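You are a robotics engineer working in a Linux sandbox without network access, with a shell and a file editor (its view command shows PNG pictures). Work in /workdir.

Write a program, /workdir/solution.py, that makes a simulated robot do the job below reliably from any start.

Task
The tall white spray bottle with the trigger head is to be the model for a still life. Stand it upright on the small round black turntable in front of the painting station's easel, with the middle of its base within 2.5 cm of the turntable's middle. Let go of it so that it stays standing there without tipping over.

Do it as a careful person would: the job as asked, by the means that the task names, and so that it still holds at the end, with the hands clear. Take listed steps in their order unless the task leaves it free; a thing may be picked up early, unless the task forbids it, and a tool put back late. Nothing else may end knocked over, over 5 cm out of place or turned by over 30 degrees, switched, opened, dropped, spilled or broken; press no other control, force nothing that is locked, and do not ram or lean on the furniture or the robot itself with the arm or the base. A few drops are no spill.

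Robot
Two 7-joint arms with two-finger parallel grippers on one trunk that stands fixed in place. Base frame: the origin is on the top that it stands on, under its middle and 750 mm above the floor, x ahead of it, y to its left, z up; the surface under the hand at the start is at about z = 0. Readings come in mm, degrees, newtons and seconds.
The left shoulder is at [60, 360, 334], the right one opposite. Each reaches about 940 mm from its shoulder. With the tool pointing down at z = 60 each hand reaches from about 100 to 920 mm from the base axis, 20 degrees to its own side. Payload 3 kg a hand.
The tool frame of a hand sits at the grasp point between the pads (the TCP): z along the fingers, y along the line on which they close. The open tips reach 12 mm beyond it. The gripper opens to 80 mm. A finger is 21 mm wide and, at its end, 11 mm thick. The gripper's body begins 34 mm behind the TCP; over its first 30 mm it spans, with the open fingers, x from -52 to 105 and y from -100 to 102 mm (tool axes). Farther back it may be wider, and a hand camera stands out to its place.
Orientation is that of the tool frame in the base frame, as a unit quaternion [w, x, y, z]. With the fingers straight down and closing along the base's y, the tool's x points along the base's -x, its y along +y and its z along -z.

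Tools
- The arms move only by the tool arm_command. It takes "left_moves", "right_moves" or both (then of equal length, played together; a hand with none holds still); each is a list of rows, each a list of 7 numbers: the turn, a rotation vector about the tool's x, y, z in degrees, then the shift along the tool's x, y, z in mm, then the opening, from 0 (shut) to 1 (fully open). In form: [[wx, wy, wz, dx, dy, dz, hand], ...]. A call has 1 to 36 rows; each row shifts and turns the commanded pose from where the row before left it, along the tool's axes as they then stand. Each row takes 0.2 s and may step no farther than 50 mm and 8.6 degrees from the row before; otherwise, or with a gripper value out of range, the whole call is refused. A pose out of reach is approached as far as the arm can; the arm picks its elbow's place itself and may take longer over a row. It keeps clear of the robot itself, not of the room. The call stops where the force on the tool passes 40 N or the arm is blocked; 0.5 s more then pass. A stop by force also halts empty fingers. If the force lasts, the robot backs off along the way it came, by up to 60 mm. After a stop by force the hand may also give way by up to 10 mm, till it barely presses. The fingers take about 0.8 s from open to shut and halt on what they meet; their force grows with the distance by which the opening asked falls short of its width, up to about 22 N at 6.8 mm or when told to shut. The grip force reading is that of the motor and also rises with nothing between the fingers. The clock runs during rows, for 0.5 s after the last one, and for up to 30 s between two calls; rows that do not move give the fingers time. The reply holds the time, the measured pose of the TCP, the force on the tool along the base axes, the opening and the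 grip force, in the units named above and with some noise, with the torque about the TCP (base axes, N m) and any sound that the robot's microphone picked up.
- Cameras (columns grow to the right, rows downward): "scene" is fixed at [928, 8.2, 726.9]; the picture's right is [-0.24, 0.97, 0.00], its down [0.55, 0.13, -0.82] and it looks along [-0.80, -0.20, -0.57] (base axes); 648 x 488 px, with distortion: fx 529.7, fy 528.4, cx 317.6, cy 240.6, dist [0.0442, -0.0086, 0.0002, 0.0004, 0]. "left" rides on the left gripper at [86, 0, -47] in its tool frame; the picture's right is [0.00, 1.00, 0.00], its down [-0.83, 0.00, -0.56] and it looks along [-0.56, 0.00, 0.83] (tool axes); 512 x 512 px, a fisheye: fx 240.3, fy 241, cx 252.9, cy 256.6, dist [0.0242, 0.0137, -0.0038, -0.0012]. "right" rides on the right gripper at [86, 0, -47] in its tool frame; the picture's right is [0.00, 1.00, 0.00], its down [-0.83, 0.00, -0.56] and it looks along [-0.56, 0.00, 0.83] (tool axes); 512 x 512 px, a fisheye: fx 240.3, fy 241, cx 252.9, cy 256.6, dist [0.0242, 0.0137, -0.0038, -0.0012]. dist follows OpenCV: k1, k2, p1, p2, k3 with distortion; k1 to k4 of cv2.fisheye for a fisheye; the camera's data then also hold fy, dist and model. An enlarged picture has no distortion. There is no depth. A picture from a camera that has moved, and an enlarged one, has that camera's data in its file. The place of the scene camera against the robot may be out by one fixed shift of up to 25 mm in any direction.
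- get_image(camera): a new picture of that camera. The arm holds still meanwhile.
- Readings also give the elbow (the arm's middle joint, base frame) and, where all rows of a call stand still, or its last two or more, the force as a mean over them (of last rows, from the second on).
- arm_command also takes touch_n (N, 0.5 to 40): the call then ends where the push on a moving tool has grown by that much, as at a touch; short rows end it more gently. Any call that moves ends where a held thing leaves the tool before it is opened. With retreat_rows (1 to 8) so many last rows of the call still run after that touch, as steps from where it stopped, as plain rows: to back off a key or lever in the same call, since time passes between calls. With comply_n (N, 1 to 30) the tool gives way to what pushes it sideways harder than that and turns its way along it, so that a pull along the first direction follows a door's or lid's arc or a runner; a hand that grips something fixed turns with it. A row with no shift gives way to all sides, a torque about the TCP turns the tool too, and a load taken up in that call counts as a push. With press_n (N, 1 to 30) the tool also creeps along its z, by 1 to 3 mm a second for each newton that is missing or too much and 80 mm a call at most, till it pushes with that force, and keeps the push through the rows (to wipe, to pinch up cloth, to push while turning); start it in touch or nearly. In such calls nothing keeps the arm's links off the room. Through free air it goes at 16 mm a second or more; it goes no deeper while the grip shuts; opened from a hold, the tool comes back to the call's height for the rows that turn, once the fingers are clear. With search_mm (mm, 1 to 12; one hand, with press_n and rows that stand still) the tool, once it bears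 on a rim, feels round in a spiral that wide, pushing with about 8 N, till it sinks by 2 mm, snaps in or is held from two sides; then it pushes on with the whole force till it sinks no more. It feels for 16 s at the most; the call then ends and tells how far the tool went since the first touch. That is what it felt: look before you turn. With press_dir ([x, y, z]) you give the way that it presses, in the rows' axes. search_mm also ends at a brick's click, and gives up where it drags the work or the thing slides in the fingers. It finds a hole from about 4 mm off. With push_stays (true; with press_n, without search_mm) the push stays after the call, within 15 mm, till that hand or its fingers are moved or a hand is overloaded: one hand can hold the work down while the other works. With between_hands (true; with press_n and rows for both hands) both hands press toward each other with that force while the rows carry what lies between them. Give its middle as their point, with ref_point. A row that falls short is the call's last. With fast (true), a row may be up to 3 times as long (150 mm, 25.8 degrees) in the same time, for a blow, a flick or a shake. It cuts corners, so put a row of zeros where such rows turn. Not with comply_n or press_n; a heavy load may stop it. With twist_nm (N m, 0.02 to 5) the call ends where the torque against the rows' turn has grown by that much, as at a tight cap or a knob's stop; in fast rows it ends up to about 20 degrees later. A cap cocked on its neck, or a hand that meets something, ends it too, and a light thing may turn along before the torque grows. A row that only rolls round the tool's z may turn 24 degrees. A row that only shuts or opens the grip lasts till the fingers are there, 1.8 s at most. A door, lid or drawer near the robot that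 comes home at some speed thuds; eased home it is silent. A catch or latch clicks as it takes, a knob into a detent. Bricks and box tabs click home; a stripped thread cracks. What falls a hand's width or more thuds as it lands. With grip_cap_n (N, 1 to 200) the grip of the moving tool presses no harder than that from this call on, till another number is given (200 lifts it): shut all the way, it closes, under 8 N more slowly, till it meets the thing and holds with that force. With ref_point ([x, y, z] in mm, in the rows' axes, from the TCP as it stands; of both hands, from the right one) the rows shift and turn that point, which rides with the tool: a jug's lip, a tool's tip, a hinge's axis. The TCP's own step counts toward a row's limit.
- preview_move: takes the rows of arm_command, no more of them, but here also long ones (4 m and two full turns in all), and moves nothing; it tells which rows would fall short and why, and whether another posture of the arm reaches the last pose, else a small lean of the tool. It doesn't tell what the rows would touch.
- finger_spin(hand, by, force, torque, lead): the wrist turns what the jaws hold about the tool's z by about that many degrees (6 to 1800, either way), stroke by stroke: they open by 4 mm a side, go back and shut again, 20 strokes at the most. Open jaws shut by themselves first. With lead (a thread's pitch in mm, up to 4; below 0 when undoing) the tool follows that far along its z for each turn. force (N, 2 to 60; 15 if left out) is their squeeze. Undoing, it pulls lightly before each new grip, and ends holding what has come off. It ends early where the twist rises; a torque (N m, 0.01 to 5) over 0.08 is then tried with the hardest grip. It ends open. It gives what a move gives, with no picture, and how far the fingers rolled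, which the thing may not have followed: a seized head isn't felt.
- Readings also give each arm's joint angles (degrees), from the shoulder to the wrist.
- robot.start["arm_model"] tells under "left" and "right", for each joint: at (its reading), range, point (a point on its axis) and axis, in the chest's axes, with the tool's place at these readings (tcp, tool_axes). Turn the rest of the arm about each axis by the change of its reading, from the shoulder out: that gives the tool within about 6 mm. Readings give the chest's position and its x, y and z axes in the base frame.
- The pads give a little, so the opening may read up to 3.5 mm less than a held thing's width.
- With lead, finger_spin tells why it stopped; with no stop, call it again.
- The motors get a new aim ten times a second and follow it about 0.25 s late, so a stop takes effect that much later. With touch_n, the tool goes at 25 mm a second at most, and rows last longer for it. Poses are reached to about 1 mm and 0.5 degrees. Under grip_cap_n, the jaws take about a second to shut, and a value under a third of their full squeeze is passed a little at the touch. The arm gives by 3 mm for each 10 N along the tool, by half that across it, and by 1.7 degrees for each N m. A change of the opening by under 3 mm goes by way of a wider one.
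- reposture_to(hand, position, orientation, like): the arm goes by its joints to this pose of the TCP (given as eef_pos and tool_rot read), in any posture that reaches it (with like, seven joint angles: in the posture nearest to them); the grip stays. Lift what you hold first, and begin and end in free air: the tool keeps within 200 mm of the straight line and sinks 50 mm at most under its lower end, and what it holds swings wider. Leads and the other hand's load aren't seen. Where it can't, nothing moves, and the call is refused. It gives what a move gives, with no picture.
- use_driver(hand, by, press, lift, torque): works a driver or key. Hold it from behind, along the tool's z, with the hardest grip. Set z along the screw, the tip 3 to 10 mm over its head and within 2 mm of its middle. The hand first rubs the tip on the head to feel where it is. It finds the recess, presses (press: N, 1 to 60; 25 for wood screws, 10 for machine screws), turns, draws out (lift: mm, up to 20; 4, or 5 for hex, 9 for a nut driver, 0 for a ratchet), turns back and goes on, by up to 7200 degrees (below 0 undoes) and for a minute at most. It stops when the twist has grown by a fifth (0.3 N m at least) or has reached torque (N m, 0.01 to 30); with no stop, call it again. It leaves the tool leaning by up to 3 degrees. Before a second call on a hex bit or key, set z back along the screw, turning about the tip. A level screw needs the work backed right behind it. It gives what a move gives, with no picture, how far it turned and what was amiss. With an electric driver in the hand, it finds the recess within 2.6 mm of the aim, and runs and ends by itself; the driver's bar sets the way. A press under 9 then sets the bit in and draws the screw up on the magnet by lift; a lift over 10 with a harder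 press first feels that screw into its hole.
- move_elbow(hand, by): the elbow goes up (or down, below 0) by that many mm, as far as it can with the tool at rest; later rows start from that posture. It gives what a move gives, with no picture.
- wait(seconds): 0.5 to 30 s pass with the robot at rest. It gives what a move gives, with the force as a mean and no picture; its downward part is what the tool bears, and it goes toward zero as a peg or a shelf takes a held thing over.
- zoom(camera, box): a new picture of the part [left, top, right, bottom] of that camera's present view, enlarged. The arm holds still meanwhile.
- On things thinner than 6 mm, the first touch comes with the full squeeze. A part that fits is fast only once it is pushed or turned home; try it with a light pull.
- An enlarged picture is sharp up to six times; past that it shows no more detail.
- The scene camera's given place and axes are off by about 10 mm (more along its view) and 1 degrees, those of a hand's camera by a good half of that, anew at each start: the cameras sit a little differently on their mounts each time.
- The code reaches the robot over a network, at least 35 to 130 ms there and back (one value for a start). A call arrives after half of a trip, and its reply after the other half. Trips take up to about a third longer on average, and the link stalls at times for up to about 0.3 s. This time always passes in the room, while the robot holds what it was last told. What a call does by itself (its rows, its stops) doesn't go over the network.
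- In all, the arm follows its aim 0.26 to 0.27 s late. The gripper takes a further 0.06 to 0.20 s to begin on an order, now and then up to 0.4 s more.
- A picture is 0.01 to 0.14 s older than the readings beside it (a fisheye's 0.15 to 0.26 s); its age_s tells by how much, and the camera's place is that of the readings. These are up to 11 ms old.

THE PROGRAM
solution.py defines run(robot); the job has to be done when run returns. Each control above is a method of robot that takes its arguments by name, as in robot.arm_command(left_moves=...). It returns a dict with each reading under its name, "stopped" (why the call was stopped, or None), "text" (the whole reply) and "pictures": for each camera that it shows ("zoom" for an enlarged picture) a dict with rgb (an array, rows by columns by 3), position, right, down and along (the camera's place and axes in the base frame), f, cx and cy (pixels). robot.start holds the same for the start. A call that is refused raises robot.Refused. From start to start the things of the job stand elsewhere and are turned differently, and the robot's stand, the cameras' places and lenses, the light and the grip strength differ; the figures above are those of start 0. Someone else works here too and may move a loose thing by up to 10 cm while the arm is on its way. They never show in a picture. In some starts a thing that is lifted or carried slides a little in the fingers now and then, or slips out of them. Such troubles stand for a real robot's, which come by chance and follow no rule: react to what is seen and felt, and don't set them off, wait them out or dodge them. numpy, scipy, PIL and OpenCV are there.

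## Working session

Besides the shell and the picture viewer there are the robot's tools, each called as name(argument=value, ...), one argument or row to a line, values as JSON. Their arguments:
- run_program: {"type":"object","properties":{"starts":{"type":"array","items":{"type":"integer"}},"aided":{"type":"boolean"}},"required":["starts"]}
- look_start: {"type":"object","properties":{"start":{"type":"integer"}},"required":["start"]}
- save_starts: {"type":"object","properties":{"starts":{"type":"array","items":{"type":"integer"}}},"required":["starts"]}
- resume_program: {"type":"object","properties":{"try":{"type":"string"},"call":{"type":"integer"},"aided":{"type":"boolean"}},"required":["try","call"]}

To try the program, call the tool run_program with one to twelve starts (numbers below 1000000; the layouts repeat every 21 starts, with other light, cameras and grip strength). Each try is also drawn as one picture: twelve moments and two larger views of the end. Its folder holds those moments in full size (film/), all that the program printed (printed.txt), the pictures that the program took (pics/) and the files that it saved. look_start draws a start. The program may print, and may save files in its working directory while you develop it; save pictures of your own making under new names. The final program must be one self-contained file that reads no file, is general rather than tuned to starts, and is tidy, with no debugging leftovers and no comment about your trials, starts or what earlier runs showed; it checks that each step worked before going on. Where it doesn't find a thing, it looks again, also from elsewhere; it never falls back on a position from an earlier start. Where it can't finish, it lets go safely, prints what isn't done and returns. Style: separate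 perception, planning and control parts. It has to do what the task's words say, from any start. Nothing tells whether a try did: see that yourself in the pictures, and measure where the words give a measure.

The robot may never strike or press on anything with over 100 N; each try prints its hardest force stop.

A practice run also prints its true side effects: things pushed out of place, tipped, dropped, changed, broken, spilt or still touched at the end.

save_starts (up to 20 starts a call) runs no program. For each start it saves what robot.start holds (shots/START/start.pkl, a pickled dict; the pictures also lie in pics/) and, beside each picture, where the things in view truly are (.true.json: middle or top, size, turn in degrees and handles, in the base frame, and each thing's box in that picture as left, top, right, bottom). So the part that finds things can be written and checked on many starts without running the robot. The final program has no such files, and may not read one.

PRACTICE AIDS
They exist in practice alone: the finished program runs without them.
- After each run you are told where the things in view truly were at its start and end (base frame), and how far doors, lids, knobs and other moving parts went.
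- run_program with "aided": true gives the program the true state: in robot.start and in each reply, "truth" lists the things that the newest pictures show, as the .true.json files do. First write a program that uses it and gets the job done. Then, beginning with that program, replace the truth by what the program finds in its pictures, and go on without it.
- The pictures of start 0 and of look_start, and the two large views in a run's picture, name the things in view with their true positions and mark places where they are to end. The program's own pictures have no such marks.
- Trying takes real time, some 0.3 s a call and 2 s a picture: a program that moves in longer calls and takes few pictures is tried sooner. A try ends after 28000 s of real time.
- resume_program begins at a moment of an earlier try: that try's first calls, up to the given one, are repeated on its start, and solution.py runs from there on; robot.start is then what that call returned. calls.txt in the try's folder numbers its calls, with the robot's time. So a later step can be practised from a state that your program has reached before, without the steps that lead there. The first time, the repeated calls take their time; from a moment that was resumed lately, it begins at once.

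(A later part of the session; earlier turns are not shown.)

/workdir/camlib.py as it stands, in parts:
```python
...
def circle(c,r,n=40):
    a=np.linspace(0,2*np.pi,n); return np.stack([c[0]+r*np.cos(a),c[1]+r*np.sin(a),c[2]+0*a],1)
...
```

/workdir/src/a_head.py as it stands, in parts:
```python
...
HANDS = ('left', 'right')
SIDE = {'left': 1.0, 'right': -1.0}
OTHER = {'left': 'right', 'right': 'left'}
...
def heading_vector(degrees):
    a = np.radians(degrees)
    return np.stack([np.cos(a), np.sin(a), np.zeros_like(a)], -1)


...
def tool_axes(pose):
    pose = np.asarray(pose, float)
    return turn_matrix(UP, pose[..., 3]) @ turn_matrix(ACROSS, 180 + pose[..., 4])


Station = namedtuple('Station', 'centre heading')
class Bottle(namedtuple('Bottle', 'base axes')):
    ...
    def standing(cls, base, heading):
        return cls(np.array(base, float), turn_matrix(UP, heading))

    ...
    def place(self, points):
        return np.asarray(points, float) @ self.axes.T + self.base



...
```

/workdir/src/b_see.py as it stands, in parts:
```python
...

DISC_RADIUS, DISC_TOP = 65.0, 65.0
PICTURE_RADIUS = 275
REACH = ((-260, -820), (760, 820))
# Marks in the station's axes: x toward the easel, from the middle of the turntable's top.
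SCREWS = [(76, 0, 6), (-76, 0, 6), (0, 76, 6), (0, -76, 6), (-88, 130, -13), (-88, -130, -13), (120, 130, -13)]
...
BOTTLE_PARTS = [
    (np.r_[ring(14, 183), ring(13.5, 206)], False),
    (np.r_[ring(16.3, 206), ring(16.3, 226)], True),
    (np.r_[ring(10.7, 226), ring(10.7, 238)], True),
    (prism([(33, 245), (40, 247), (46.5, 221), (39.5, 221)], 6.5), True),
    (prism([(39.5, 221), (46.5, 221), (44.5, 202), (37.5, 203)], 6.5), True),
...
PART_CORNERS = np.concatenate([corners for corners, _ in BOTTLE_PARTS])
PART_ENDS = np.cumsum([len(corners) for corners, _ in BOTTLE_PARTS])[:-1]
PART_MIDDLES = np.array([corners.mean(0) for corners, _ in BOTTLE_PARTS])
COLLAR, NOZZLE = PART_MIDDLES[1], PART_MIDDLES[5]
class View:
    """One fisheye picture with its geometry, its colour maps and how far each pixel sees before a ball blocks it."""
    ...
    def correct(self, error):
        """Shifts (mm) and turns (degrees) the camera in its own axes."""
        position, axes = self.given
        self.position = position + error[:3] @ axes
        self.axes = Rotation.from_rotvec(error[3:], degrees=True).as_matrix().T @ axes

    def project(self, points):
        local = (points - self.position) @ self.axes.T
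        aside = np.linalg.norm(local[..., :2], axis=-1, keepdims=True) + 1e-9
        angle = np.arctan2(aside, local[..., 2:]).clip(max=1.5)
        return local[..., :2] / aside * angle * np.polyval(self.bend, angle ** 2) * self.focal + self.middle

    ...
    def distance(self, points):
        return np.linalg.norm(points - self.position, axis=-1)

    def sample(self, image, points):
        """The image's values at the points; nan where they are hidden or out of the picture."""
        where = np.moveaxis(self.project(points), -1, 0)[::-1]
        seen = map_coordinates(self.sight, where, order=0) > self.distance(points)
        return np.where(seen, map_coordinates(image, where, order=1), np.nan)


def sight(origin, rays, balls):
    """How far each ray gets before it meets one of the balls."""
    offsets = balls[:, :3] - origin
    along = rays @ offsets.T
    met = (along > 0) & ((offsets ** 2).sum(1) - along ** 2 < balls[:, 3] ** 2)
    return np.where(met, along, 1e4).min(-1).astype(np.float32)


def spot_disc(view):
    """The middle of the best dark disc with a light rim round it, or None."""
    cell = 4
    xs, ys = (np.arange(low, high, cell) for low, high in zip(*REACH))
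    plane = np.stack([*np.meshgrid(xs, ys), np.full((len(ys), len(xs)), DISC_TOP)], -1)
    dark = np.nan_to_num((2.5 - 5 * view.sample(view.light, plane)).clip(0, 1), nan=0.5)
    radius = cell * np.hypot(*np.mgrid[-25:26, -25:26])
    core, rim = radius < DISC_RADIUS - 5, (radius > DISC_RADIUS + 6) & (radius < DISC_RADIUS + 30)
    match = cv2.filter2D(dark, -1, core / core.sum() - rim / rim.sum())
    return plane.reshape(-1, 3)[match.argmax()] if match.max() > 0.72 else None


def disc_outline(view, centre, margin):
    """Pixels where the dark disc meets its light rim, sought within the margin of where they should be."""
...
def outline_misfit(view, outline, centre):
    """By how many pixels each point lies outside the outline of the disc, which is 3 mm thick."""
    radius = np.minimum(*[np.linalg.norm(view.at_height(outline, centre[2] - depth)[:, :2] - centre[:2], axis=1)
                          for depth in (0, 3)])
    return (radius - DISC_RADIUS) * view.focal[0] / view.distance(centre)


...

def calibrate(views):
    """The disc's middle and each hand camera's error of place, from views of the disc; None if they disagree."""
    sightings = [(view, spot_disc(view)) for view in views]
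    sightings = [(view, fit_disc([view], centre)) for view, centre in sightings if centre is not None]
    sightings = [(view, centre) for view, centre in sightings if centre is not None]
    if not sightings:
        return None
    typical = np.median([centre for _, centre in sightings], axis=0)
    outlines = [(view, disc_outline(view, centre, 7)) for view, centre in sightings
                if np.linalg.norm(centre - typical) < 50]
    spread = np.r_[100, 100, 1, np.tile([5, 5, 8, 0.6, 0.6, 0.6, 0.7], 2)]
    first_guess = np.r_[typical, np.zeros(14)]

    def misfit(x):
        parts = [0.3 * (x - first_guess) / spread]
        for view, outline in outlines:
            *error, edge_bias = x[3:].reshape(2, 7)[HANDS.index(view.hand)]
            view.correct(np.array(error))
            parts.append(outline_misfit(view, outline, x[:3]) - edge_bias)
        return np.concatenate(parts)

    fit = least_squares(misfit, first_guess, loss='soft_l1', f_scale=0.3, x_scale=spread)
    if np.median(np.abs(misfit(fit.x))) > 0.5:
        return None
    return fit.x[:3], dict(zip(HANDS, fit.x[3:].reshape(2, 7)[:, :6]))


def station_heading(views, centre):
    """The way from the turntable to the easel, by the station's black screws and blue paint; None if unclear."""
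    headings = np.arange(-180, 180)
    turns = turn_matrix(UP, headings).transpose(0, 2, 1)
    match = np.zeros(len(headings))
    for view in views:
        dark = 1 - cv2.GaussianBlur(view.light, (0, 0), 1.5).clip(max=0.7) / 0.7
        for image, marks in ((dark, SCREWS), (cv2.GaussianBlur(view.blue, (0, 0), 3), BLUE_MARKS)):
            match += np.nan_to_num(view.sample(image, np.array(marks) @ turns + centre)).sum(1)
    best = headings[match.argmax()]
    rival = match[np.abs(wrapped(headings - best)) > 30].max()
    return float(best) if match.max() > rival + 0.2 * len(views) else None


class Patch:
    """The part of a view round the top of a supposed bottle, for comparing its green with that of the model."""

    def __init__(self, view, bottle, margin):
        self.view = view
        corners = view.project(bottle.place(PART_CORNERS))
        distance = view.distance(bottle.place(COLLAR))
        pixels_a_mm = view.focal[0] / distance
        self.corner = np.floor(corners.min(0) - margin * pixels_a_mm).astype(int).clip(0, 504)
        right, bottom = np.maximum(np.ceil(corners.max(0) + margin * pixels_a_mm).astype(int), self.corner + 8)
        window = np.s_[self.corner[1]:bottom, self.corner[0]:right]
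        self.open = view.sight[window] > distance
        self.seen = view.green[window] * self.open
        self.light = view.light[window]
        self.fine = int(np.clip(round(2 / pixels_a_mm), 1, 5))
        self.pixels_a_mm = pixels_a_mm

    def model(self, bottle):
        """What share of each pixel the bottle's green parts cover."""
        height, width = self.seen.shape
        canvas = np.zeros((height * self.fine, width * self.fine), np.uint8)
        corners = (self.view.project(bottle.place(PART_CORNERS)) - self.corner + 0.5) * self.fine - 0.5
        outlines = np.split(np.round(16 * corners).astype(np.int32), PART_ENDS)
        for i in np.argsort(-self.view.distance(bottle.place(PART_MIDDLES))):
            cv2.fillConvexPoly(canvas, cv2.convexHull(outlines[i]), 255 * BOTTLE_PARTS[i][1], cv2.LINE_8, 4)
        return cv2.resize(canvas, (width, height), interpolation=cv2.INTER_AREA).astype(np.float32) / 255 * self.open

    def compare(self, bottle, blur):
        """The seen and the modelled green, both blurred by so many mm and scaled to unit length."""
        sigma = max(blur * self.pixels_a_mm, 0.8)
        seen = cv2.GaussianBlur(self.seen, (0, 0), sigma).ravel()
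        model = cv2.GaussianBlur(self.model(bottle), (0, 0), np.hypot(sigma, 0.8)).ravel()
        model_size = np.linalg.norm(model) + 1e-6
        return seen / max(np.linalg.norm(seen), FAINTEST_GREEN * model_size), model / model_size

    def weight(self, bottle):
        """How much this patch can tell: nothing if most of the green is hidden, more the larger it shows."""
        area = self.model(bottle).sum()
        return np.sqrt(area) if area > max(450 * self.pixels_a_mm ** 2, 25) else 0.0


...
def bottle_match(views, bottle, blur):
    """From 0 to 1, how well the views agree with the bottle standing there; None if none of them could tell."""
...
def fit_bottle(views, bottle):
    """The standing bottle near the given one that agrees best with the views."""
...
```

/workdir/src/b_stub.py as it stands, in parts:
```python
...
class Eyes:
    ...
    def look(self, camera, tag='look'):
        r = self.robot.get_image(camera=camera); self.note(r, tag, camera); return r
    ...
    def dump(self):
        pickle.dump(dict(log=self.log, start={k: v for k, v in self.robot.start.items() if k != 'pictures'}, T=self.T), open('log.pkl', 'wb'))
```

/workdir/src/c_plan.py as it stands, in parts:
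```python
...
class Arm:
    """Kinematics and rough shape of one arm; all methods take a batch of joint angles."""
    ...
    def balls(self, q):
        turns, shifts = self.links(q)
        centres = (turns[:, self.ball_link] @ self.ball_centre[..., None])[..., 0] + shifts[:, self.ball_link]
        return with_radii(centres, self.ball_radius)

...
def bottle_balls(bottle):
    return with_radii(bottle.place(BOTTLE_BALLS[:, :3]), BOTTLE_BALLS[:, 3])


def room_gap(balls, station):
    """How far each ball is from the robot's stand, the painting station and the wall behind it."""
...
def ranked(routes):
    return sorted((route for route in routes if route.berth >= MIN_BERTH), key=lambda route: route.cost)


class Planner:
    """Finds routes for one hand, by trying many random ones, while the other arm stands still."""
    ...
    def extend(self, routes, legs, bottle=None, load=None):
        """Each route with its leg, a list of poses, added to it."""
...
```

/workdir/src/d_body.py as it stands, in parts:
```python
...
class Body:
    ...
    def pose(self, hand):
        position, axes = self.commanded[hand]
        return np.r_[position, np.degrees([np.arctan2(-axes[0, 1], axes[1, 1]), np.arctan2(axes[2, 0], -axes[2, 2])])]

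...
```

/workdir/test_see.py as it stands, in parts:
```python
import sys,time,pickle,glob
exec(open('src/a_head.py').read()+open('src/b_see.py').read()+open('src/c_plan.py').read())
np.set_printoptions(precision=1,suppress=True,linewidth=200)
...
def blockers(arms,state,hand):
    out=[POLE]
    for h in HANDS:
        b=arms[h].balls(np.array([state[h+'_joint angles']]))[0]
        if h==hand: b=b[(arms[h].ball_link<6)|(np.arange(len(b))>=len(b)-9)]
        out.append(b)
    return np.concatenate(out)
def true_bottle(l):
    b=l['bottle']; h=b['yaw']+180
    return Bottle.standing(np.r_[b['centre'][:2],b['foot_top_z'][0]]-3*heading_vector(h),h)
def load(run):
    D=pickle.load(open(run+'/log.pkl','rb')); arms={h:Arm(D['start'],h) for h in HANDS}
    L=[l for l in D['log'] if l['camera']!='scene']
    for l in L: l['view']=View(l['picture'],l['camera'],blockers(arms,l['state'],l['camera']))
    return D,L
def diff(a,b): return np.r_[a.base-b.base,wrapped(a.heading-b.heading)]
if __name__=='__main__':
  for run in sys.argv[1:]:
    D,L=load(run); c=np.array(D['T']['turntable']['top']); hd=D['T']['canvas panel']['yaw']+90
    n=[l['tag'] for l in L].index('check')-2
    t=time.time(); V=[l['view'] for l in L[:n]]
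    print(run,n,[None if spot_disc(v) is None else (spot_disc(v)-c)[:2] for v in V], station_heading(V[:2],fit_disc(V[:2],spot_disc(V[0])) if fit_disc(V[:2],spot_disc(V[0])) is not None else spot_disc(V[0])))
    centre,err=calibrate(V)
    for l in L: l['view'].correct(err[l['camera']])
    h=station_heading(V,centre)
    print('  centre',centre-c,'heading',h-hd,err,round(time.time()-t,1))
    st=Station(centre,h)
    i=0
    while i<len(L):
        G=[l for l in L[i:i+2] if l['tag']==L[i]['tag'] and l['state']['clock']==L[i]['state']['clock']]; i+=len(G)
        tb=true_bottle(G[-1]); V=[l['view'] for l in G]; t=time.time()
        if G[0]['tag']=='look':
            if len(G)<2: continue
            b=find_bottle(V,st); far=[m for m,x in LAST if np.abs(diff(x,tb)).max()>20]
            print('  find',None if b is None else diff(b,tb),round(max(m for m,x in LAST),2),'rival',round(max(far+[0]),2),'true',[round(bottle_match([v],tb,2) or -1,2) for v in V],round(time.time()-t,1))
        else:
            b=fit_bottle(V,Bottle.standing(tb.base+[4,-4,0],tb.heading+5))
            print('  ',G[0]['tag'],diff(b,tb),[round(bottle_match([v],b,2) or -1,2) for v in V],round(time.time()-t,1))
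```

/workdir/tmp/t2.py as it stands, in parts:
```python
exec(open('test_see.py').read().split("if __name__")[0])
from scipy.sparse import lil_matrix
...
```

```bash
cd /workdir && python - <<'E'
s=open('src/b_see.py').read()
s=s.replace("DISC_RADIUS, DISC_TOP = 65.0, 65.0","DISC_RADIUS, DISC_TOP = 63.5, 66.0")
old=s[s.index("    outlines = [(view, disc_outline(view, centre, 7))"):s.index("def station_heading")]
new='''    outlines = [(view, disc_outline(view, centre, 7), centre) for view, centre in sightings
                if np.linalg.norm(centre - typical) < 50]
    outlines = [(view, outline[off_median(outline_misfit(view, outline, centre)) < 0.7])
                for view, outline, centre in outlines]
    spread = np.r_[100, 100, 0.5, np.tile([4, 4, 8, 0.5, 0.5, 0.5, 0.15], 2)]
    first_guess = np.r_[typical, np.tile([0, 0, 0, 0, 0, 0, -0.35], 2)]

    def misfit(x):
        parts = [0.5 * (x - first_guess) / spread]
        for view, outline in outlines:
            *error, edge_bias = x[3:].reshape(2, 7)[HANDS.index(view.hand)]
            view.correct(np.array(error))
            parts.append(outline_misfit(view, outline, x[:3]) - edge_bias)
        return np.concatenate(parts)

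    fit = least_squares(misfit, first_guess, x_scale=spread)
    if np.median(np.abs(misfit(fit.x))) > 0.5:
        return None
    return fit.x[:3], dict(zip(HANDS, fit.x[3:].reshape(2, 7)[:, :6]))


'''
s=s.replace(old,new)
s=s.replace("def calibrate(views):",'''def off_median(values):
    return np.abs(values - np.median(values))


def calibrate(views):''')
open('src/b_see.py','w').write(s)
E
cat > tmp/t3.py <<'E'
exec(open('test_see.py').read().split("if __name__")[0])
for run in sys.argv[1:]:
    D,L=load(run); c=np.array(D['T']['turntable']['top']); hd=D['T']['canvas panel']['yaw']+90
    n=[l['tag'] for l in L].index('check')-2
    V=[l['view'] for l in L[:n]]
    centre,err=calibrate(V)
    for l in L: l['view'].correct(err[l['camera']])
    print(run,centre-c,err['left'],err['right'])
    for i,l in enumerate(L):
        if l['tag']=='near':
            tb=true_bottle(l)
            for m in [l]+[k for k in L[i+1:i+5] if k['camera']==l['camera'] and k['tag']=='check']:
                b=fit_bottle([m['view']],Bottle.standing(tb.base+[4,-4,0],tb.heading+5))
                print('    ',l['camera'],(m['view'].position-tb.base),diff(b,tb),round(bottle_match([m['view']],b,2) or -1,2))
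E
R=(runs/012_start{0,11,14,23} runs/013_start{1,2,3,4,16,19}); (OMP_NUM_THREADS=1 python tmp/t3.py ${R[@]:0:5} > tmp/o1.txt 2>&1 &  OMP_NUM_THREADS=1 python tmp/t3.py ${R[@]:5} > tmp/o2.txt 2>&1; wait; cat tmp/o1.txt tmp/o2.txt)
```

```text
runs/012_start0 [-1.6  1.5  1.1] [ 3.3  1.7  3.4 -0.5 -0.1 -0.6] [-0.2 -4.2 12.5  0.1  0.7 -0.7]
     right [ 79.7  80.5 268.7] [-4.5 -1.   0.  -2.4] 0.98
     right [ 51.7  51.8 269. ] [-3.7  0.2  0.  -0.8] 0.97
     right [ 23.4  23.2 268.6] [-3.   1.3  0.  -0.4] 0.97
runs/012_start11 [0.2 1.6 1.3] [ 6.8 -8.3 -5.  -0.  -0.2 -0.1] [-0.8 -5.   3.8 -0.6  0.1 -0.3]
     right [  0.3 102.7 345.8] [ 0.4 -0.2  0.  -0.1] 0.96
     right [ -0.9 102.6 304.2] [ 1.7 -1.5  0.   1. ] 0.97
     right [ -1.4 102.3 263.1] [ 0.3 -2.4  0.  -0.7] 0.96
     right [ 97.5 -71.5 274.2] [-0.2  4.1  0.   0.9] 0.95
     right [ 64.8 -47.8 274. ] [0.9 3.2 0.  1.1] 0.94
     right [ 32.2 -23.5 274.6] [1.6 3.6 0.  1.2] 0.92
runs/012_start14 [-0.7  0.8  0.9] [-0.8 -1.5 -8.4 -0.6  0.5 -0.3] [ 1.1 -6.4 20.7  0.2  0.1  0.2]
     right [ -1.1 -83.  345.7] [ 4. -4.  0.  5.] -1
     right [ -1.1 -83.3 301.6] [ 4. -4.  0.  5.] -1
     right [ -1.4 -83.6 260.6] [ 4. -4.  0.  5.] -1
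     right [ 85.2 -61.5 266.4] [-2.8  5.9  0.  -3.6] 0.96
     right [ 53.2 -38.3 268.5] [-0.9  5.2  0.  -1.8] 0.94
     right [ 21.3 -14.7 267.1] [ 1.1  3.4  0.  -1. ] 0.95
runs/012_start23 [0.  1.6 0.9] [-5.6 -3.4  9.1 -0.5  0.1  0.4] [-3.8  8.1 -7.1 -0.4 -0.3  0.1]
     right [135.5  -3.2 269.7] [-1.8  2.   0.  -2.1] 0.97
     right [ 96.   -2.8 270.2] [-1.2  2.5  0.  -0.2] 0.97
     right [ 55.   -3.6 270.7] [-0.2  2.3  0.  -0.1] 0.96
runs/013_start1 [-0.2  1.6  1. ] [ 1.8 -0.2  1.6 -0.8  0.2  0.1] [ 7.  -4.5  7.8  0.5  0.3 -0. ]
     right [126.   -6.6 105.2] [ 3.2 -1.2  0.   0.9] 0.96
     right [ 85.6  -6.5 107.2] [ 3.6 -1.3  0.   3.6] 0.88
     right [ 45.5  -7.7 106.9] [ 4. -4.  0.  5.] -1
runs/013_start2 [-1.   2.   1.1] [-2.1 -2.8 -5.3 -0.4  0.6 -0.1] [ 1.7 -2.8 10.9  0.3 -0.3  0.2]
     right [113.8 -28.3 269.1] [-1.3  2.7  0.  -0.2] 0.93
     right [ 73.9 -18.3 270.9] [-1.2  2.9  0.  -0.7] 0.95
     right [ 33.   -7.2 269.8] [0.2 3.5 0.  0.9] 0.95
runs/013_start3 [-1.   0.1  0.9] [ 4.7 -2.8 -7.7 -0.4 -0.3 -0.1] [-0.8  0.8  1.8 -0.   0.2 -0.6]
     left [118.7 -63.6 278.6] [1.4 1.  0.  4.3] 0.93
     left [ 83.1 -42.1 279.1] [1.5 0.6 0.  3.9] 0.91
     left [ 46.3 -21.7 279.4] [-0.6  0.9  0.   1. ] 0.97
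runs/013_start4 [-0.2  1.4  0.9] [  5.2  -6.4 -10.8  -0.7   0.2   0.1] [ 7.2  1.7 -2.6 -0.3  0.1 -0.5]
     right [  7.2  95.7 370.3] [-2.1 -0.6  0.  -3.9] 0.96
     right [  8.   96.5 329.6] [ 0.4 -1.5  0.  -1.5] 0.97
     right [  7.9  97.8 287.8] [-0.2 -1.3  0.  -2.3] 0.98
     right [116.2 -59.7 273.9] [4.3 0.7 0.  0.8] 0.93
     right [ 81.3 -39.  274.9] [0.8 3.  0.  1.3] 0.96
     right [ 45.4 -18.8 273.1] [1.3 3.2 0.  1.5] 0.95
runs/013_start16 [0.4 1.6 1.1] [ 0.2  7.  -6.3  0.2  0.7 -0.4] [ 1.4  5.1  7.5 -0.6 -0.1 -0. ]
     right [120.8 -30.8 264.7] [0.3 1.6 0.  0.3] 0.94
     right [ 81.5 -19.6 265.5] [-0.1  1.2  0.  -1.7] 0.97
     right [ 41.4  -9.6 265.2] [1.5 2.3 0.  0.9] 0.97
runs/013_start19 [-0.2  1.5  1.1] [ 0.2  1.9 -8.4  0.2 -0.2 -0.5] [-0.6  6.  -0.2  0.4  0.1 -0.4]
     right [127.6 -34.5 267.9] [-2.9  4.1  0.  -1. ] 0.93
     right [ 88.1 -23.2 268.3] [-2.   3.3  0.  -2.9] 0.94
     right [ 48.  -12.6 267.6] [-0.3  4.   0.   0.6] 0.95
```

```bash
cd /workdir && cat > tmp/t4.py <<'E'
exec(open('test_see.py').read().split("if __name__")[0])
ims=[]
for run in ['runs/013_start1','runs/013_start19']:
    D,L=load(run); n=[l['tag'] for l in L].index('check')
    for l in L[n:n+2]:
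        v=l['view']; im=l['picture']['rgb'].copy(); tb=true_bottle(l)
        im=cv2.resize(im,None,fx=1.5,fy=1.5,interpolation=cv2.INTER_CUBIC)
        hid=cv2.resize((v.sight<v.distance(tb.place(COLLAR))).astype(np.uint8),None,fx=1.5,fy=1.5)
        cv2.drawContours(im,cv2.findContours(hid,cv2.RETR_LIST,cv2.CHAIN_APPROX_NONE)[0],-1,(255,0,0),1)
        cv2.circle(im,tuple((1.5*v.project(tb.place(COLLAR))).astype(int).tolist()),30,(255,0,255),1)
        ims.append(im)
cv2.imwrite('tmp/f.png',np.vstack([np.hstack(ims[:2]),np.hstack(ims[2:])])[...,::-1])
E
python tmp/t4.py
```

```text
(no output)
```

View /workdir/tmp/f.png

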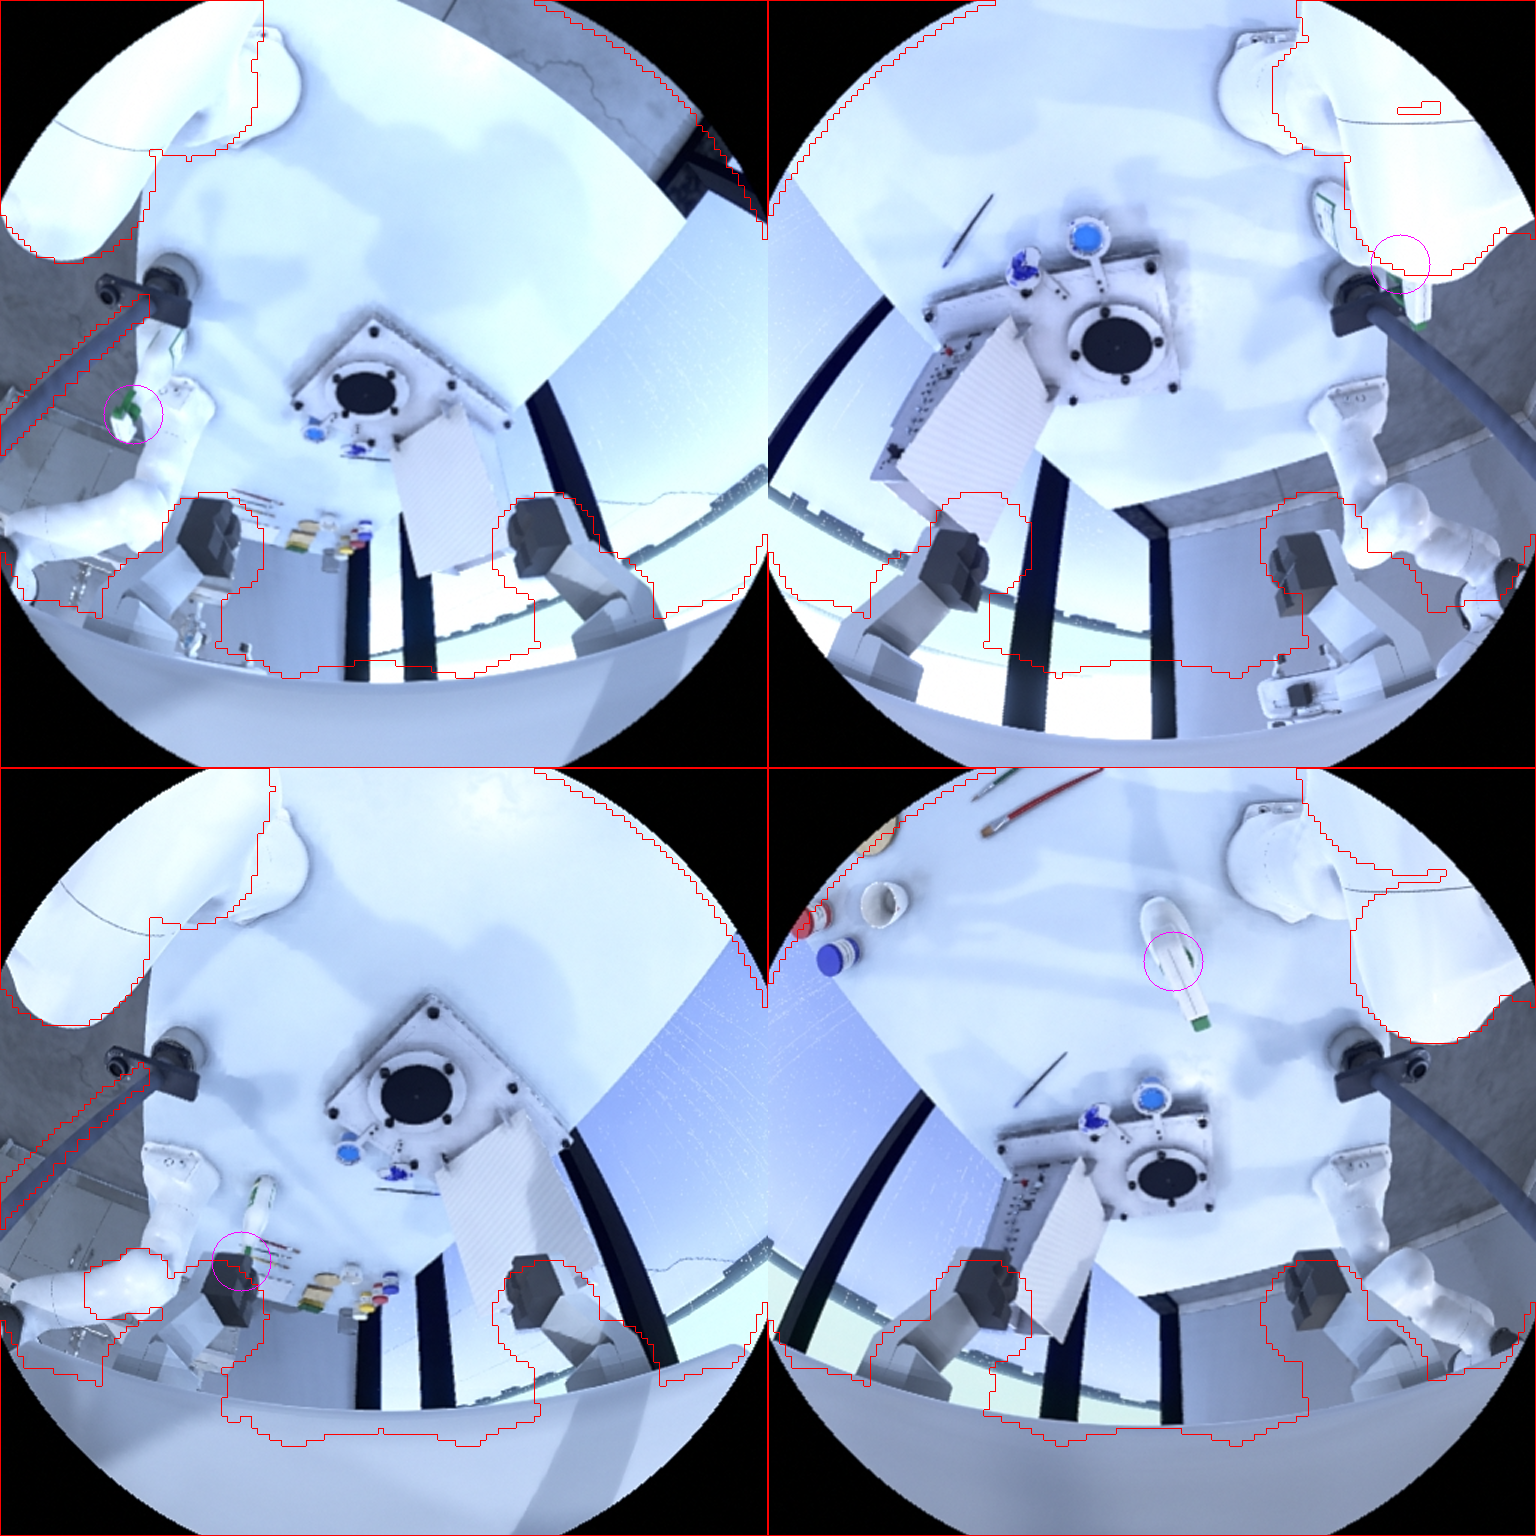

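```bash
cd /workdir && python - <<'E'
s=open('src/b_see.py').read()
s=s[:s.index("class Patch:")]
s+='''class Patch:
    """The part of a view round the top of a supposed bottle, for comparing its green with that of the model."""

    def __init__(self, view, bottle, margin):
        self.view = view
        corners = view.project(bottle.place(PART_CORNERS))
        distance = view.distance(bottle.place(COLLAR))
        pixels_a_mm = view.focal[0] / distance
        self.stride = max(int(pixels_a_mm / 0.6), 1)
        self.cells_a_mm = pixels_a_mm / self.stride
        self.corner = (corners.min(0) - margin * pixels_a_mm).astype(int).clip(0, min(view.sight.shape) - 8)
        right, bottom = np.maximum((corners.max(0) + margin * pixels_a_mm).astype(int) + 1, self.corner + 8)
        window = np.s_[self.corner[1]:bottom:self.stride, self.corner[0]:right:self.stride]
        self.open = view.sight[window] > distance
        self.seen = view.green[window] * self.open
        area = self.model(bottle).sum() if self.open.any() else 0
        can_tell = area > max(LEAST_GREEN_AREA * self.cells_a_mm ** 2, 25)
        self.weight = (area * self.stride ** 2) ** WEIGHT_POWER if can_tell else 0.0

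    def model(self, bottle):
        """What share of each cell the bottle's green parts cover."""
        height, width = self.seen.shape
        fine = int(np.clip(round(2 / self.cells_a_mm), 1, 5))
        canvas = np.zeros((height * fine, width * fine), np.uint8)
        corners = ((self.view.project(bottle.place(PART_CORNERS)) - self.corner) / self.stride + 0.5) * fine - 0.5
        outlines = np.split(np.round(16 * corners).astype(np.int32), PART_ENDS)
        for i in np.argsort(-self.view.distance(bottle.place(PART_MIDDLES))):
            cv2.fillConvexPoly(canvas, cv2.convexHull(outlines[i]), 255 * BOTTLE_PARTS[i][1], cv2.LINE_8, 4)
        return cv2.resize(canvas, (width, height), interpolation=cv2.INTER_AREA).astype(np.float32) / 255 * self.open

    def compare(self, bottle, blur):
        """The seen and the modelled green, both blurred by so many mm and scaled to unit length."""
        sigma = max(blur * self.cells_a_mm, 0.8)
        seen = cv2.GaussianBlur(self.seen, (0, 0), sigma).ravel()
        model = cv2.GaussianBlur(self.model(bottle), (0, 0), np.hypot(sigma, 0.8 / self.stride)).ravel()
        model_size = np.linalg.norm(model) + 1e-6
        return seen / max(np.linalg.norm(seen), FAINTEST_GREEN * model_size), model / model_size


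FAINTEST_GREEN = 0.035
LEAST_GREEN_AREA = 450
GOOD_MATCH = 0.75
WEIGHT_POWER = 0.5


def telling_patches(views, bottle, margin):
    return [patch for patch in (Patch(view, bottle, margin) for view in views) if patch.weight]


def matches(views, bottle, blur):
    """For each view that can tell: from 0 to 1, how well it agrees with the bottle standing there."""
    return np.array([np.dot(*patch.compare(bottle, blur)) for patch in telling_patches(views, bottle, 20)])


def evidence(views, bottle, blur):
    return np.sum(matches(views, bottle, blur) - 0.55)


def fit_bottle(views, bottle):
    """The standing bottle near the given one that agrees best with the views."""
    height = bottle.base[2]

    def placed(x):
        return Bottle.standing(np.r_[x[:2], height], x[2])

    def misfit(x, patches, blur):
        return np.concatenate([patch.weight * np.subtract(*patch.compare(placed(x), blur)) for patch in patches])

    def slopes(x, patches, blur):
        return np.stack([misfit(x + step, patches, blur) - misfit(x - step, patches, blur)
                         for step in np.eye(3) * blur / 2], 1) / blur

    x = np.r_[bottle.base[:2], bottle.heading]
    for blur in (8, 4, 1.5):
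        patches = telling_patches(views, placed(x), 12 + 2 * blur)
        if patches:
            x = least_squares(misfit, x, slopes, (x - 4 * blur, x + 4 * blur), max_nfev=8, args=(patches, blur)).x
    return placed(x)


def bottle_guesses(views, station):
    """Places on the table or the turntable over which the most views see green at the height of the collar."""
    bases = table_grid(6, 0)
    bases[np.linalg.norm(bases[..., :2] - station.centre[:2], axis=-1) < DISC_RADIUS, 2] = station.centre[2]
    votes = sum(np.nan_to_num(view.sample(view.green, bases + COLLAR) / (2 * FAINTEST_GREEN)).clip(max=1)
                for view in views)
    votes = cv2.GaussianBlur(votes, (0, 0), 1.5)
    peaks = votes >= cv2.dilate(votes, np.ones((5, 5)))
    return bases[peaks][np.argsort(-votes[peaks])[:25]]


def likeliest_bottle(views, station):
    guesses = [Bottle.standing(base, heading) for base in bottle_guesses(views, station) for heading in range(0, 360, 30)]
    guesses.sort(key=lambda guess: -evidence(views, guess, 8))
    fitted = [fit_bottle(views, guess) for guess in guesses[:6]]
    LAST[:] = fitted
    return max(fitted, key=lambda bottle: evidence(views, bottle, 2))


def confirmed(views, bottle):
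    """Whether at least two views, and most of those that can tell, show the bottle there."""
    agreeing = matches(views, bottle, 2) > GOOD_MATCH
    return agreeing.sum() >= 2 and agreeing.mean() > 0.6
LAST = []
'''
s=s.replace('''    cell = 4
    xs, ys = (np.arange(low, high, cell) for low, high in zip(*REACH))
    plane = np.stack([*np.meshgrid(xs, ys), np.full((len(ys), len(xs)), DISC_TOP)], -1)
''','''    cell = 4
    plane = table_grid(cell, DISC_TOP)
''')
s=s.replace('''def spot_disc(view):''','''def table_grid(cell, z):
    xs, ys = np.meshgrid(*(np.arange(low, high, cell, dtype=float) for low, high in zip(*REACH)))
    return np.stack([xs, ys, np.full_like(xs, z)], -1)


def spot_disc(view):''')
open('src/b_see.py','w').write(s)

s=open('test_see.py').read()
s=s[:s.index("if __name__")]
s=s.replace('''        out.append(b)
    return np.concatenate(out)''','''        out.append(b)
    out=np.concatenate(out); out[:,3]+=4
    return out''')
s=s.replace("if h==hand: b=b[(arms[h].ball_link<6)|(np.arange(len(b))>=len(b)-9)]",
'''if h==hand:
            w,x,y,z=state[h+'_tool_rot']; Y=Rotation.from_quat([x,y,z,w]).as_matrix()[:,1]
            for k in range(-9,-5): b[k,:3]-=np.sign((b[k,:3]-state[h+'_eef_pos'])@Y)*Y*(80-state[h+'_grip_width'])/2
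            b=b[(arms[h].ball_link<6)|(np.arange(len(b))>=len(b)-9)]''')
s+='''if __name__=='__main__':
  for run in sys.argv[1:]:
    D,L=load(run); c=np.array(D['T']['turntable']['top']); hd=D['T']['canvas panel']['yaw']+90
    n=[l['tag'] for l in L].index('check')-2
    V=[l['view'] for l in L[:n]]
    centre,err=calibrate(V)
    for l in L: l['view'].correct(err[l['camera']])
    st=Station(centre,station_heading(V,centre)); print(run,centre-c,st.heading-hd)
    def find(G):
        t=time.time(); V=[l['view'] for l in G]; tb=true_bottle(G[-1]); b=likeliest_bottle(V,st)
        print('  find',len(V),diff(b,tb),confirmed(V,b),(100*matches(V,b,2)).round(),'rivals',[(100*matches(V,x,2)).round() for x in LAST if np.abs(diff(x,b)).max()>20][:2],round(time.time()-t,1)); return b
    b=find(L[:n]); i=n; line=''
    while i<len(L):
        G=[l for l in L[i:i+2] if l['tag']==L[i]['tag'] and l['state']['clock']==L[i]['state']['clock']]; i+=len(G)
        V=[l['view'] for l in G]; tb=true_bottle(G[-1])
        if G[0]['tag'] in('look','after'):
            if line: print('     ',line); line=''
            x=find(G); b=x if np.abs(diff(x,tb)).max()<15 else tb
        elif G[0]['tag']=='near':
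            out=[]
            for k in (1,4,8):
              for WEIGHT_POWER in (0.5,0.25):
                x=fit_bottle([l['view'] for l in L[max(i-1-k,0):i-1]][-k:] if k>1 else V,b); out.append(diff(x,tb)[[0,1,3]])
            WEIGHT_POWER=0.5
            print('   near',*out); b=x
        else: line+=str((100*matches(V,b,3)).round().astype(int))
'''
open('test_see.py','w').write(s)
E
R=(runs/012_start{0,11,14,23} runs/013_start{1,2,3,4,16,19}); (OMP_NUM_THREADS=1 python test_see.py ${R[@]:0:5} > tmp/o1.txt 2>&1 &  OMP_NUM_THREADS=1 python test_see.py ${R[@]:5} > tmp/o2.txt 2>&1; wait; cat tmp/o1.txt tmp/o2.txt | sed 's/array//g; s/dtype=float32//g' | cut -c1-220)
```

```text
runs/012_start0 [-1.6  1.5  1.1] 0.0
  find 5 [ 0.4  0.1  0.  -1.1] True [89. 88. 97.] rivals [([54.,  0., 90.], ), ([72., 17., 89.], )] 5.4
  find 2 [1.1 1.6 0.  1.9] False [82.] rivals [([55.,  0.], ), ([], dtype=float64)] 1.7
   near [-4.7 -1.2 -2.9] [-4.7 -1.2 -2.9] [-4.3 -0.8 -1.9] [-4.3 -0.8 -1.7] [-3.3 -0.  -1.1] [-2.8  0.2 -0.7]
      [86][92][92][88][96][96][98][97]
  find 2 [ 1.1  3.3  1.1 -1.5] True [91. 93.] rivals [([70., 78.], ), ([82.], )] 2.9
  find 2 [-0.7  1.1  1.1  0.4] True [96. 88.] rivals [([80.], ), ([83.], )] 2.5
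runs/012_start11 [0.2 1.6 1.3] 0.0
  find 6 [-0.1 -1.4  0.  -1.5] True [97. 96. 96.] rivals [([63., 68.], ), ([62., 69.], )] 5.3
  find 2 [ 0.6 -0.1  0.   0.5] True [95. 96.] rivals [([76., 52.], ), ([73., 51.], )] 3.1
   near [-1.1 -0.5 -1.7] [-1.1 -0.5 -1.7] [-0.6 -0.5 -1.1] [-0.5 -0.5 -1.1] [-0.4 -0.3 -0.8] [-0.5 -0.4 -1. ]
      [95 97][96 95][95 94][95 97][95 97][96 97][95 96][95 96][95 97][96 98][96 97]
  find 2 [ 28.  188.6   0.  175. ] False [75.] rivals [([59., 68.], ), ([54., 68.], )] 2.8
  find 2 [ 1.  -0.5  0.   2.9] True [95. 85.] rivals [([57., 52.], ), ([57., 52.], )] 2.6
   near [0.4 3.6 1.7] [0.4 3.6 1.7] [ 0.4  2.8 -0.1] [1.1 2.2 1.1] [0.7 2.7 0.9] [1.2 2.  1.7]
      [96 88][96 84][96 88][95 86][96 88][96 90][96 92][96 95][96 93]
  find 2 [ 2.  -0.3  1.3 -0.5] True [83. 92.] rivals [([54., 78.], ), ([55., 71.], )] 3.4
  find 2 [0.3 2.5 1.3 0.6] True [86. 86.] rivals [([70., 69.], ), ([61., 73.], )] 3.1
runs/012_start14 [-0.7  0.8  0.9] 0.0
  find 6 [ 0.7 -3.4  0.   1.5] True [97. 95. 87.] rivals [([44., 51., 79.], ), ([33., 49., 81.], )] 5.9
  find 2 [ 1.1 -4.2  0.   1.8] True [98. 95.] rivals [([74.,  0.], ), ([55.], )] 2.4
   near [ 1.1 -4.2  1.8] [ 1.1 -4.2  1.8] [-6.2 -5.6 -7.3] [-6.2 -5.6 -7.3] [ 0.8 -3.4  0.3] [ 0.8 -3.6 -0.1]
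      [98 96][98 93][98][98 94][98 96][98][99][98][99]
  find 2 [ 234.5 -517.9    0.  -131.1] False [87.] rivals [([78.], ), ([77.], )] 1.5
  find 2 [-0.1 -1.6  0.   0.3] True [94. 86.] rivals [([47., 54.], ), ([23., 59.], )] 2.6
   near [-2.9  6.  -3.7] [-2.9  6.  -3.7] [-2.6  5.3 -3.5] [-1.6  4.1 -2.4] [-1.   4.1 -0.1] [-0.7  3.4 -0. ]
      [95 87][95 87][95 86][95 86][96 91][96 90][91 94][92 94]
  find 2 [ 3.3  2.5  0.9 -1.1] True [84. 94.] rivals [([54., 83.], ), ([51., 74.], )] 3.2
  find 2 [-1.2  1.5  0.9  0.7] True [91. 91.] rivals [([76., 63.], ), ([60., 66.], )] 2.8
runs/012_start23 [0.  1.6 0.9] -1.0
  find 6 [ 2.  -5.7  0.   1.4] False [98.] rivals [([64.,  0.], ), ([79., 18.], )] 3.4
  find 2 [ 1.4 -4.6  0.   0.5] False [97.] rivals [([75., 27.], ), ([75., 27.], )] 2.2
   near [-1.6  1.8 -3.1] [-1.6  1.8 -3.1] [-1.3  1.8 -2.2] [-0.7  1.7 -1.4] [-0.6  1.7 -0.8] [0.2 1.5 0.1]
      [97][97][97 71][97 71][97 74][96 78][97 79][95 98][95 97]
  find 2 [ 1.9  0.5  0.9 -0.4] True [94. 92.] rivals [([54., 83.], ), ([56., 70.], )] 3.2
  find 2 [ 0.8  1.4  0.9 -0.1] True [94. 92.] rivals [([60., 68.], ), ([71., 71.], )] 2.8
runs/013_start1 [-0.2  1.6  1. ] -1.0
  find 6 [-1.8 -0.9  0.  -1. ] True [97. 96. 98.] rivals [([75., 71., 97.], ), ([76., 70., 87.], )] 5.6
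  find 2 [-1.4 -0.6  0.  -0.3] True [97. 91.] rivals [([89.], ), ([89.], )] 2.1
   near [ 3.6 -1.3  0.5] [ 3.6 -1.3  0.5] [ 3.  -0.4  3.2] [ 2.5 -0.6  2.7] [ 1.6 -0.5  1.5] [ 1.4 -0.4  1.7]
      [97 93][98 96][97 95][97 96][97 96][97 97][97 92][96 88][94]
  find 2 [ -2.2   0.9   1.  -12.5] True [80. 89.] rivals [([72., 93.], ), ([70., 92.], )] 3.0
  find 2 [-0.2  1.7  1.   0.1] True [93. 92.] rivals [([76., 49.], ), ([67., 65.], )] 2.5
runs/013_start2 [-1.   2.   1.1] 0.0
  find 6 [-1.4 -3.4  0.  -1.3] False [95.] rivals [([], dtype=float64), ([], dtype=float64)] 4.1
  find 2 [-1.6 -5.5  0.  -1.6] False [95.] rivals [([78., 18.], ), ([78., 17.], )] 2.1
   near [-3.3  2.7 -4.1] [-3.3  2.7 -4.1] [-0.9  1.9 -3.6] [ 0.5  0.7 -3. ] [-0.   1.8 -3.6] [-0.7  2.3  0.5]
      [96][96 68][98 72][97 68][97 69][95 72][95 96][95 95]
  find 2 [ 1.3  0.6  1.1 -0.8] True [92. 93.] rivals [([58., 80.], ), ([58., 73.], )] 3.4
  find 2 [-0.7  1.7  1.1 -0.9] True [93. 90.] rivals [([71., 73.], ), ([71., 73.], )] 2.9
runs/013_start3 [-1.   0.1  0.9] 0.0
  find 5 [-0.2  0.3  0.   1.6] True [95. 88. 97.] rivals [([78., 40., 86.], ), ([66., 64., 63.], )] 5.2
  find 2 [-0.   0.4  0.   2.4] True [95. 87.] rivals [([66., 51.], ), ([68., 49.], )] 2.5
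   near [0.2 1.3 2.9] [0.2 1.3 2.9] [0.4 1.1 3.5] [0.2 1.2 3.4] [0.1 0.3 1.6] [-0.   0.2  1.5]
      [97 88][97 88][97 89][96 90][94 87][94 88][92 88][98 87]
  find 2 [ 1.3 -3.5  0.9 -9.2] True [92. 88.] rivals [([81., 69.], ), ([57., 48.], )] 3.3
  find 2 [-1.8  1.   0.9  1.4] True [93. 92.] rivals [([74., 66.], ), ([77., 68.], )] 3.1
runs/013_start4 [-0.2  1.4  0.9] 0.0
  find 6 [-0.3 -1.7  0.  -0.7] True [97. 97. 97.] rivals [([65., 73.], ), ([65., 73.], )] 5.1
  find 2 [ 0.2 -1.3  0.   0.1] True [96. 96.] rivals [([72., 51.], ), ([71., 51.], )] 3.1
   near [-0.7 -0.7 -2.4] [-0.7 -0.7 -2.4] [-2.5 -0.7 -4.2] [-2.2 -0.7 -3.8] [-0.7 -0.7 -2.3] [-0.4 -0.7 -1.8]
      [96 97][96 98][96 97][97 97][96 96][97 96][97 93][96 94][96 95][96 98][96 98]
  find 2 [-0.4 -0.3  0.  -1.1] True [96. 96.] rivals [([51., 61.], ), ([49., 61.], )] 3.8
  find 2 [-0.3 -1.3  0.   1.4] True [96. 92.] rivals [([64., 52.], ), ([62., 51.], )] 2.8
   near [-0.9  3.5 -0.5] [-0.9  3.5 -0.5] [-0.4  2.9 -0.4] [0.9 2.2 0.5] [0.5 2.6 0.4] [1.3 2.2 0.5]
      [97 93][97 89][97 88][97 85][97 89][97 89][96 97][97 96]
  find 2 [ 3.1  1.4  0.9 -0. ] True [90. 91.] rivals [([57., 74.], ), ([60., 74.], )] 3.2
  find 2 [ 0.5  2.9  0.9 -1.6] True [93. 84.] rivals [([69., 70.], ), ([55., 73.], )] 2.8
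runs/013_start16 [0.4 1.6 1.1] 0.0
  find 6 [ 0.3 -1.3  0.  -0.1] True [95. 92. 96. 98.] rivals [([58., 31., 47., 71.], ), ([58., 32., 47., 71.], )] 7.2
  find 2 [-1.4 -3.1  0.  -3.2] False [97.] rivals [([75.], ), ([75.], )] 2.0
   near [ 1.9  0.4 -6.5] [ 1.9  0.4 -6.5] [-2.1  1.1 -6.8] [-0.1  0.4 -6.4] [-1.6  1.2 -6.7] [ 0.6  0.8 -1.3]
      [97][98][98 94][97 91][96 87][97 85][97 85][96 94][96 96]
  find 2 [ 1.5  0.8  1.1 -0.6] True [90. 90.] rivals [([59., 86.], ), ([56., 72.], )] 3.0
  find 2 [0.7 2.7 1.1 0.4] True [91. 92.] rivals [([62., 73.], ), ([73., 64.], )] 3.5
runs/013_start19 [-0.2  1.5  1.1] 0.0
  find 6 [ 1.1  0.3  0.  -1.2] False [97.] rivals [([74.,  0.], ), ([ 0., 90.], )] 4.6
  find 2 [-1.9 13.   0.  -6.5] False [77.] rivals [([72.,  0.], ), ([], dtype=float64)] 1.7
   near [-2.   4.   0.2] [-2.   4.   0.2] [-4.1  3.9 -4.5] [-2.8  3.3 -4.1] [-0.7  3.  -0.1] [-0.1  2.7  0. ]
      [79][79][79 29][79 53][79 65][79 67][80 92][74 96]
  find 2 [2.2 1.2 1.1 0.7] True [92. 91.] rivals [([61., 84.], ), ([61., 73.], )] 3.2
  find 2 [0.2 1.8 1.1 1.4] True [92. 89.] rivals [([76., 57.], ), ([80.], )] 2.5
```

```bash
cd /workdir && cat > tmp/t5.py <<'E'
exec(open('test_see.py').read().split("if __name__")[0])
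D,L=load('runs/013_start16'); arms={h:Arm(D['start'],h) for h in HANDS}
S0=L[0]['state']; pic=L[0]['picture']
def mirrored(pose, hand): return np.array(pose, float) * [1, SIDE[hand], 1, SIDE[hand], 1]
WATCH=(270,330,540,-65,-10)
rng=np.random.default_rng(0)
B=[(332,-429),(13,-149),(186,-259),(35,143),(-14,-183),(214,130),(213,-240),(108,-57),(144,-27),(57,-149),(102,-56),(-19,-190),(172,-138),(83,-177),(-109,-79),(41,-183),(110,-88),(131,-33),(109,-43),(247,-320),(170,11)]
bottles=[Bottle.standing([*b,0],90 if i else 135) for i,b in enumerate(B)]
for b in B:
    for k in range(10):
        x=Bottle.standing(np.r_[b,0]+heading_vector(rng.uniform(0,360))*rng.uniform(30,100),rng.uniform(0,360) if k%2 else 90)
        if room_gap(bottle_balls(x),Station(np.array([2000,0,65]),0)).min()>0 and x.base[0]>-130: bottles.append(x)
n1=len(bottles)
for c in [(436,-182),(436,-82),(436,18),(436,118),(436,218),(386,-82),(225,109)]:
    for h in range(0,360,45): bottles.append(Bottle.standing([*c,66],h))
print(n1,len(bottles))
def view(hand,pose):
    o=OTHER[hand]
    P=Planner(arms[hand],S0[hand+'_joint angles'],mirrored(WATCH,hand),arms[o].balls(np.array([S0[o+'_joint angles']]))[0],None,rng)
    r=ranked(P.extend([P.here],[[pose]]))
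    if not r or r[0].berth<15: return None
    st=dict(S0); st[hand+'_joint angles']=r[0].joints; R=tool_axes(pose); q=Rotation.from_matrix(R).as_quat(); st[hand+'_tool_rot']=np.r_[q[3],q[:3]]; st[hand+'_eef_pos']=pose[:3]
    p=dict(pic); p['position']=pose[:3]+R@[86,0,-47]; p['right']=R@[0,1,0]; p['down']=R@[-.829,0,-.559]; p['along']=R@[-.559,0,.829]
    return View(p,hand,blockers(arms,st,hand))
def vis(pose):
    out=[]
    for h in HANDS:
        v=view(h,mirrored(pose,h))
        if v is None: return None
        ok=[]
        for b in bottles:
            p=Patch(v,b,5); full=p.weight>0
            if full:
                a=p.model(b).sum(); p.open=np.ones_like(p.open); full=a>0.75*p.model(b).sum()
            ok.append(full)
        out.append(ok)
    return np.array(out).astype(int).sum(0)
base=vis(WATCH); print('watch',(base[:21]),(base[:n1]>=2).mean(),(base[n1:]>=2).mean())
C=[]
while len(C)<110:
    p=np.array([rng.uniform(180,330),rng.uniform(60,420),rng.uniform(470,560),rng.uniform(-110,60),rng.uniform(-25,25)]).round(-1)
    if p[0]+p[1]>610: continue
    v=vis(p)
    if v is not None: C.append((p,v))
pickle.dump((base,C,n1),open('tmp/look.pkl','wb'))
tot=base.copy()
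for k in range(4):
    sc=[np.minimum(tot+v,2).sum()+0.3*np.minimum(tot+v,3).sum() for p,v in C]
    for i in np.argsort(sc)[::-1][:3]: print('   ',C[i][0],round(sc[i]))
    p,v=C[np.argmax(sc)]; tot+=v; print(p,tot[:21],(tot[:n1]>=2).mean(),(tot[n1:]>=2).mean(),(tot>=3).mean())
print([bottles[i].base.round() for i in np.flatnonzero(tot<2)])
E
time OMP_NUM_THREADS=1 python tmp/t5.py
```

```text
187 243
watch [1 2 1 2 1 1 1 2 2 2 2 1 1 2 1 2 2 2 2 0 1] 0.5721925133689839 0.9107142857142857
    [ 320.  230.  560. -100.  -20.] 699
    [ 310.  160.  490. -100.  -10.] 697
    [ 270.  100.  530. -110.  -20.] 694
[ 320.  230.  560. -100.  -20.] [2 4 3 4 3 3 3 4 4 4 4 3 3 4 2 4 4 4 4 2 3] 1.0 1.0 0.9176954732510288
    [290. 130. 560. -50.  20.] 705
    [190. 110. 540.  10.  20.] 705
    [220.  80. 520. -90. -20.] 705
[200. 160. 540. -10.  20.] [4 6 5 6 5 5 5 5 5 6 5 5 4 6 3 6 5 5 5 4 4] 1.0 1.0 1.0
    [290. 130. 560. -50.  20.] 705
    [180. 120. 520. -10. -20.] 705
    [240. 100. 520. -50.  10.] 705
[290. 280. 500.  10.  -0.] [5 6 6 6 5 6 5 5 6 7 5 5 5 7 3 6 5 5 5 5 5] 1.0 1.0 1.0
    [290. 130. 560. -50.  20.] 705
    [180. 120. 520. -10. -20.] 705
    [240. 100. 520. -50.  10.] 705
[290. 280. 500.  10.  -0.] [6 6 7 6 5 7 5 5 7 8 5 5 6 8 3 6 5 5 5 6 6] 1.0 1.0 1.0
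[]
real	1m55.595s
user	1m49.834s
sys	0m6.077s
```

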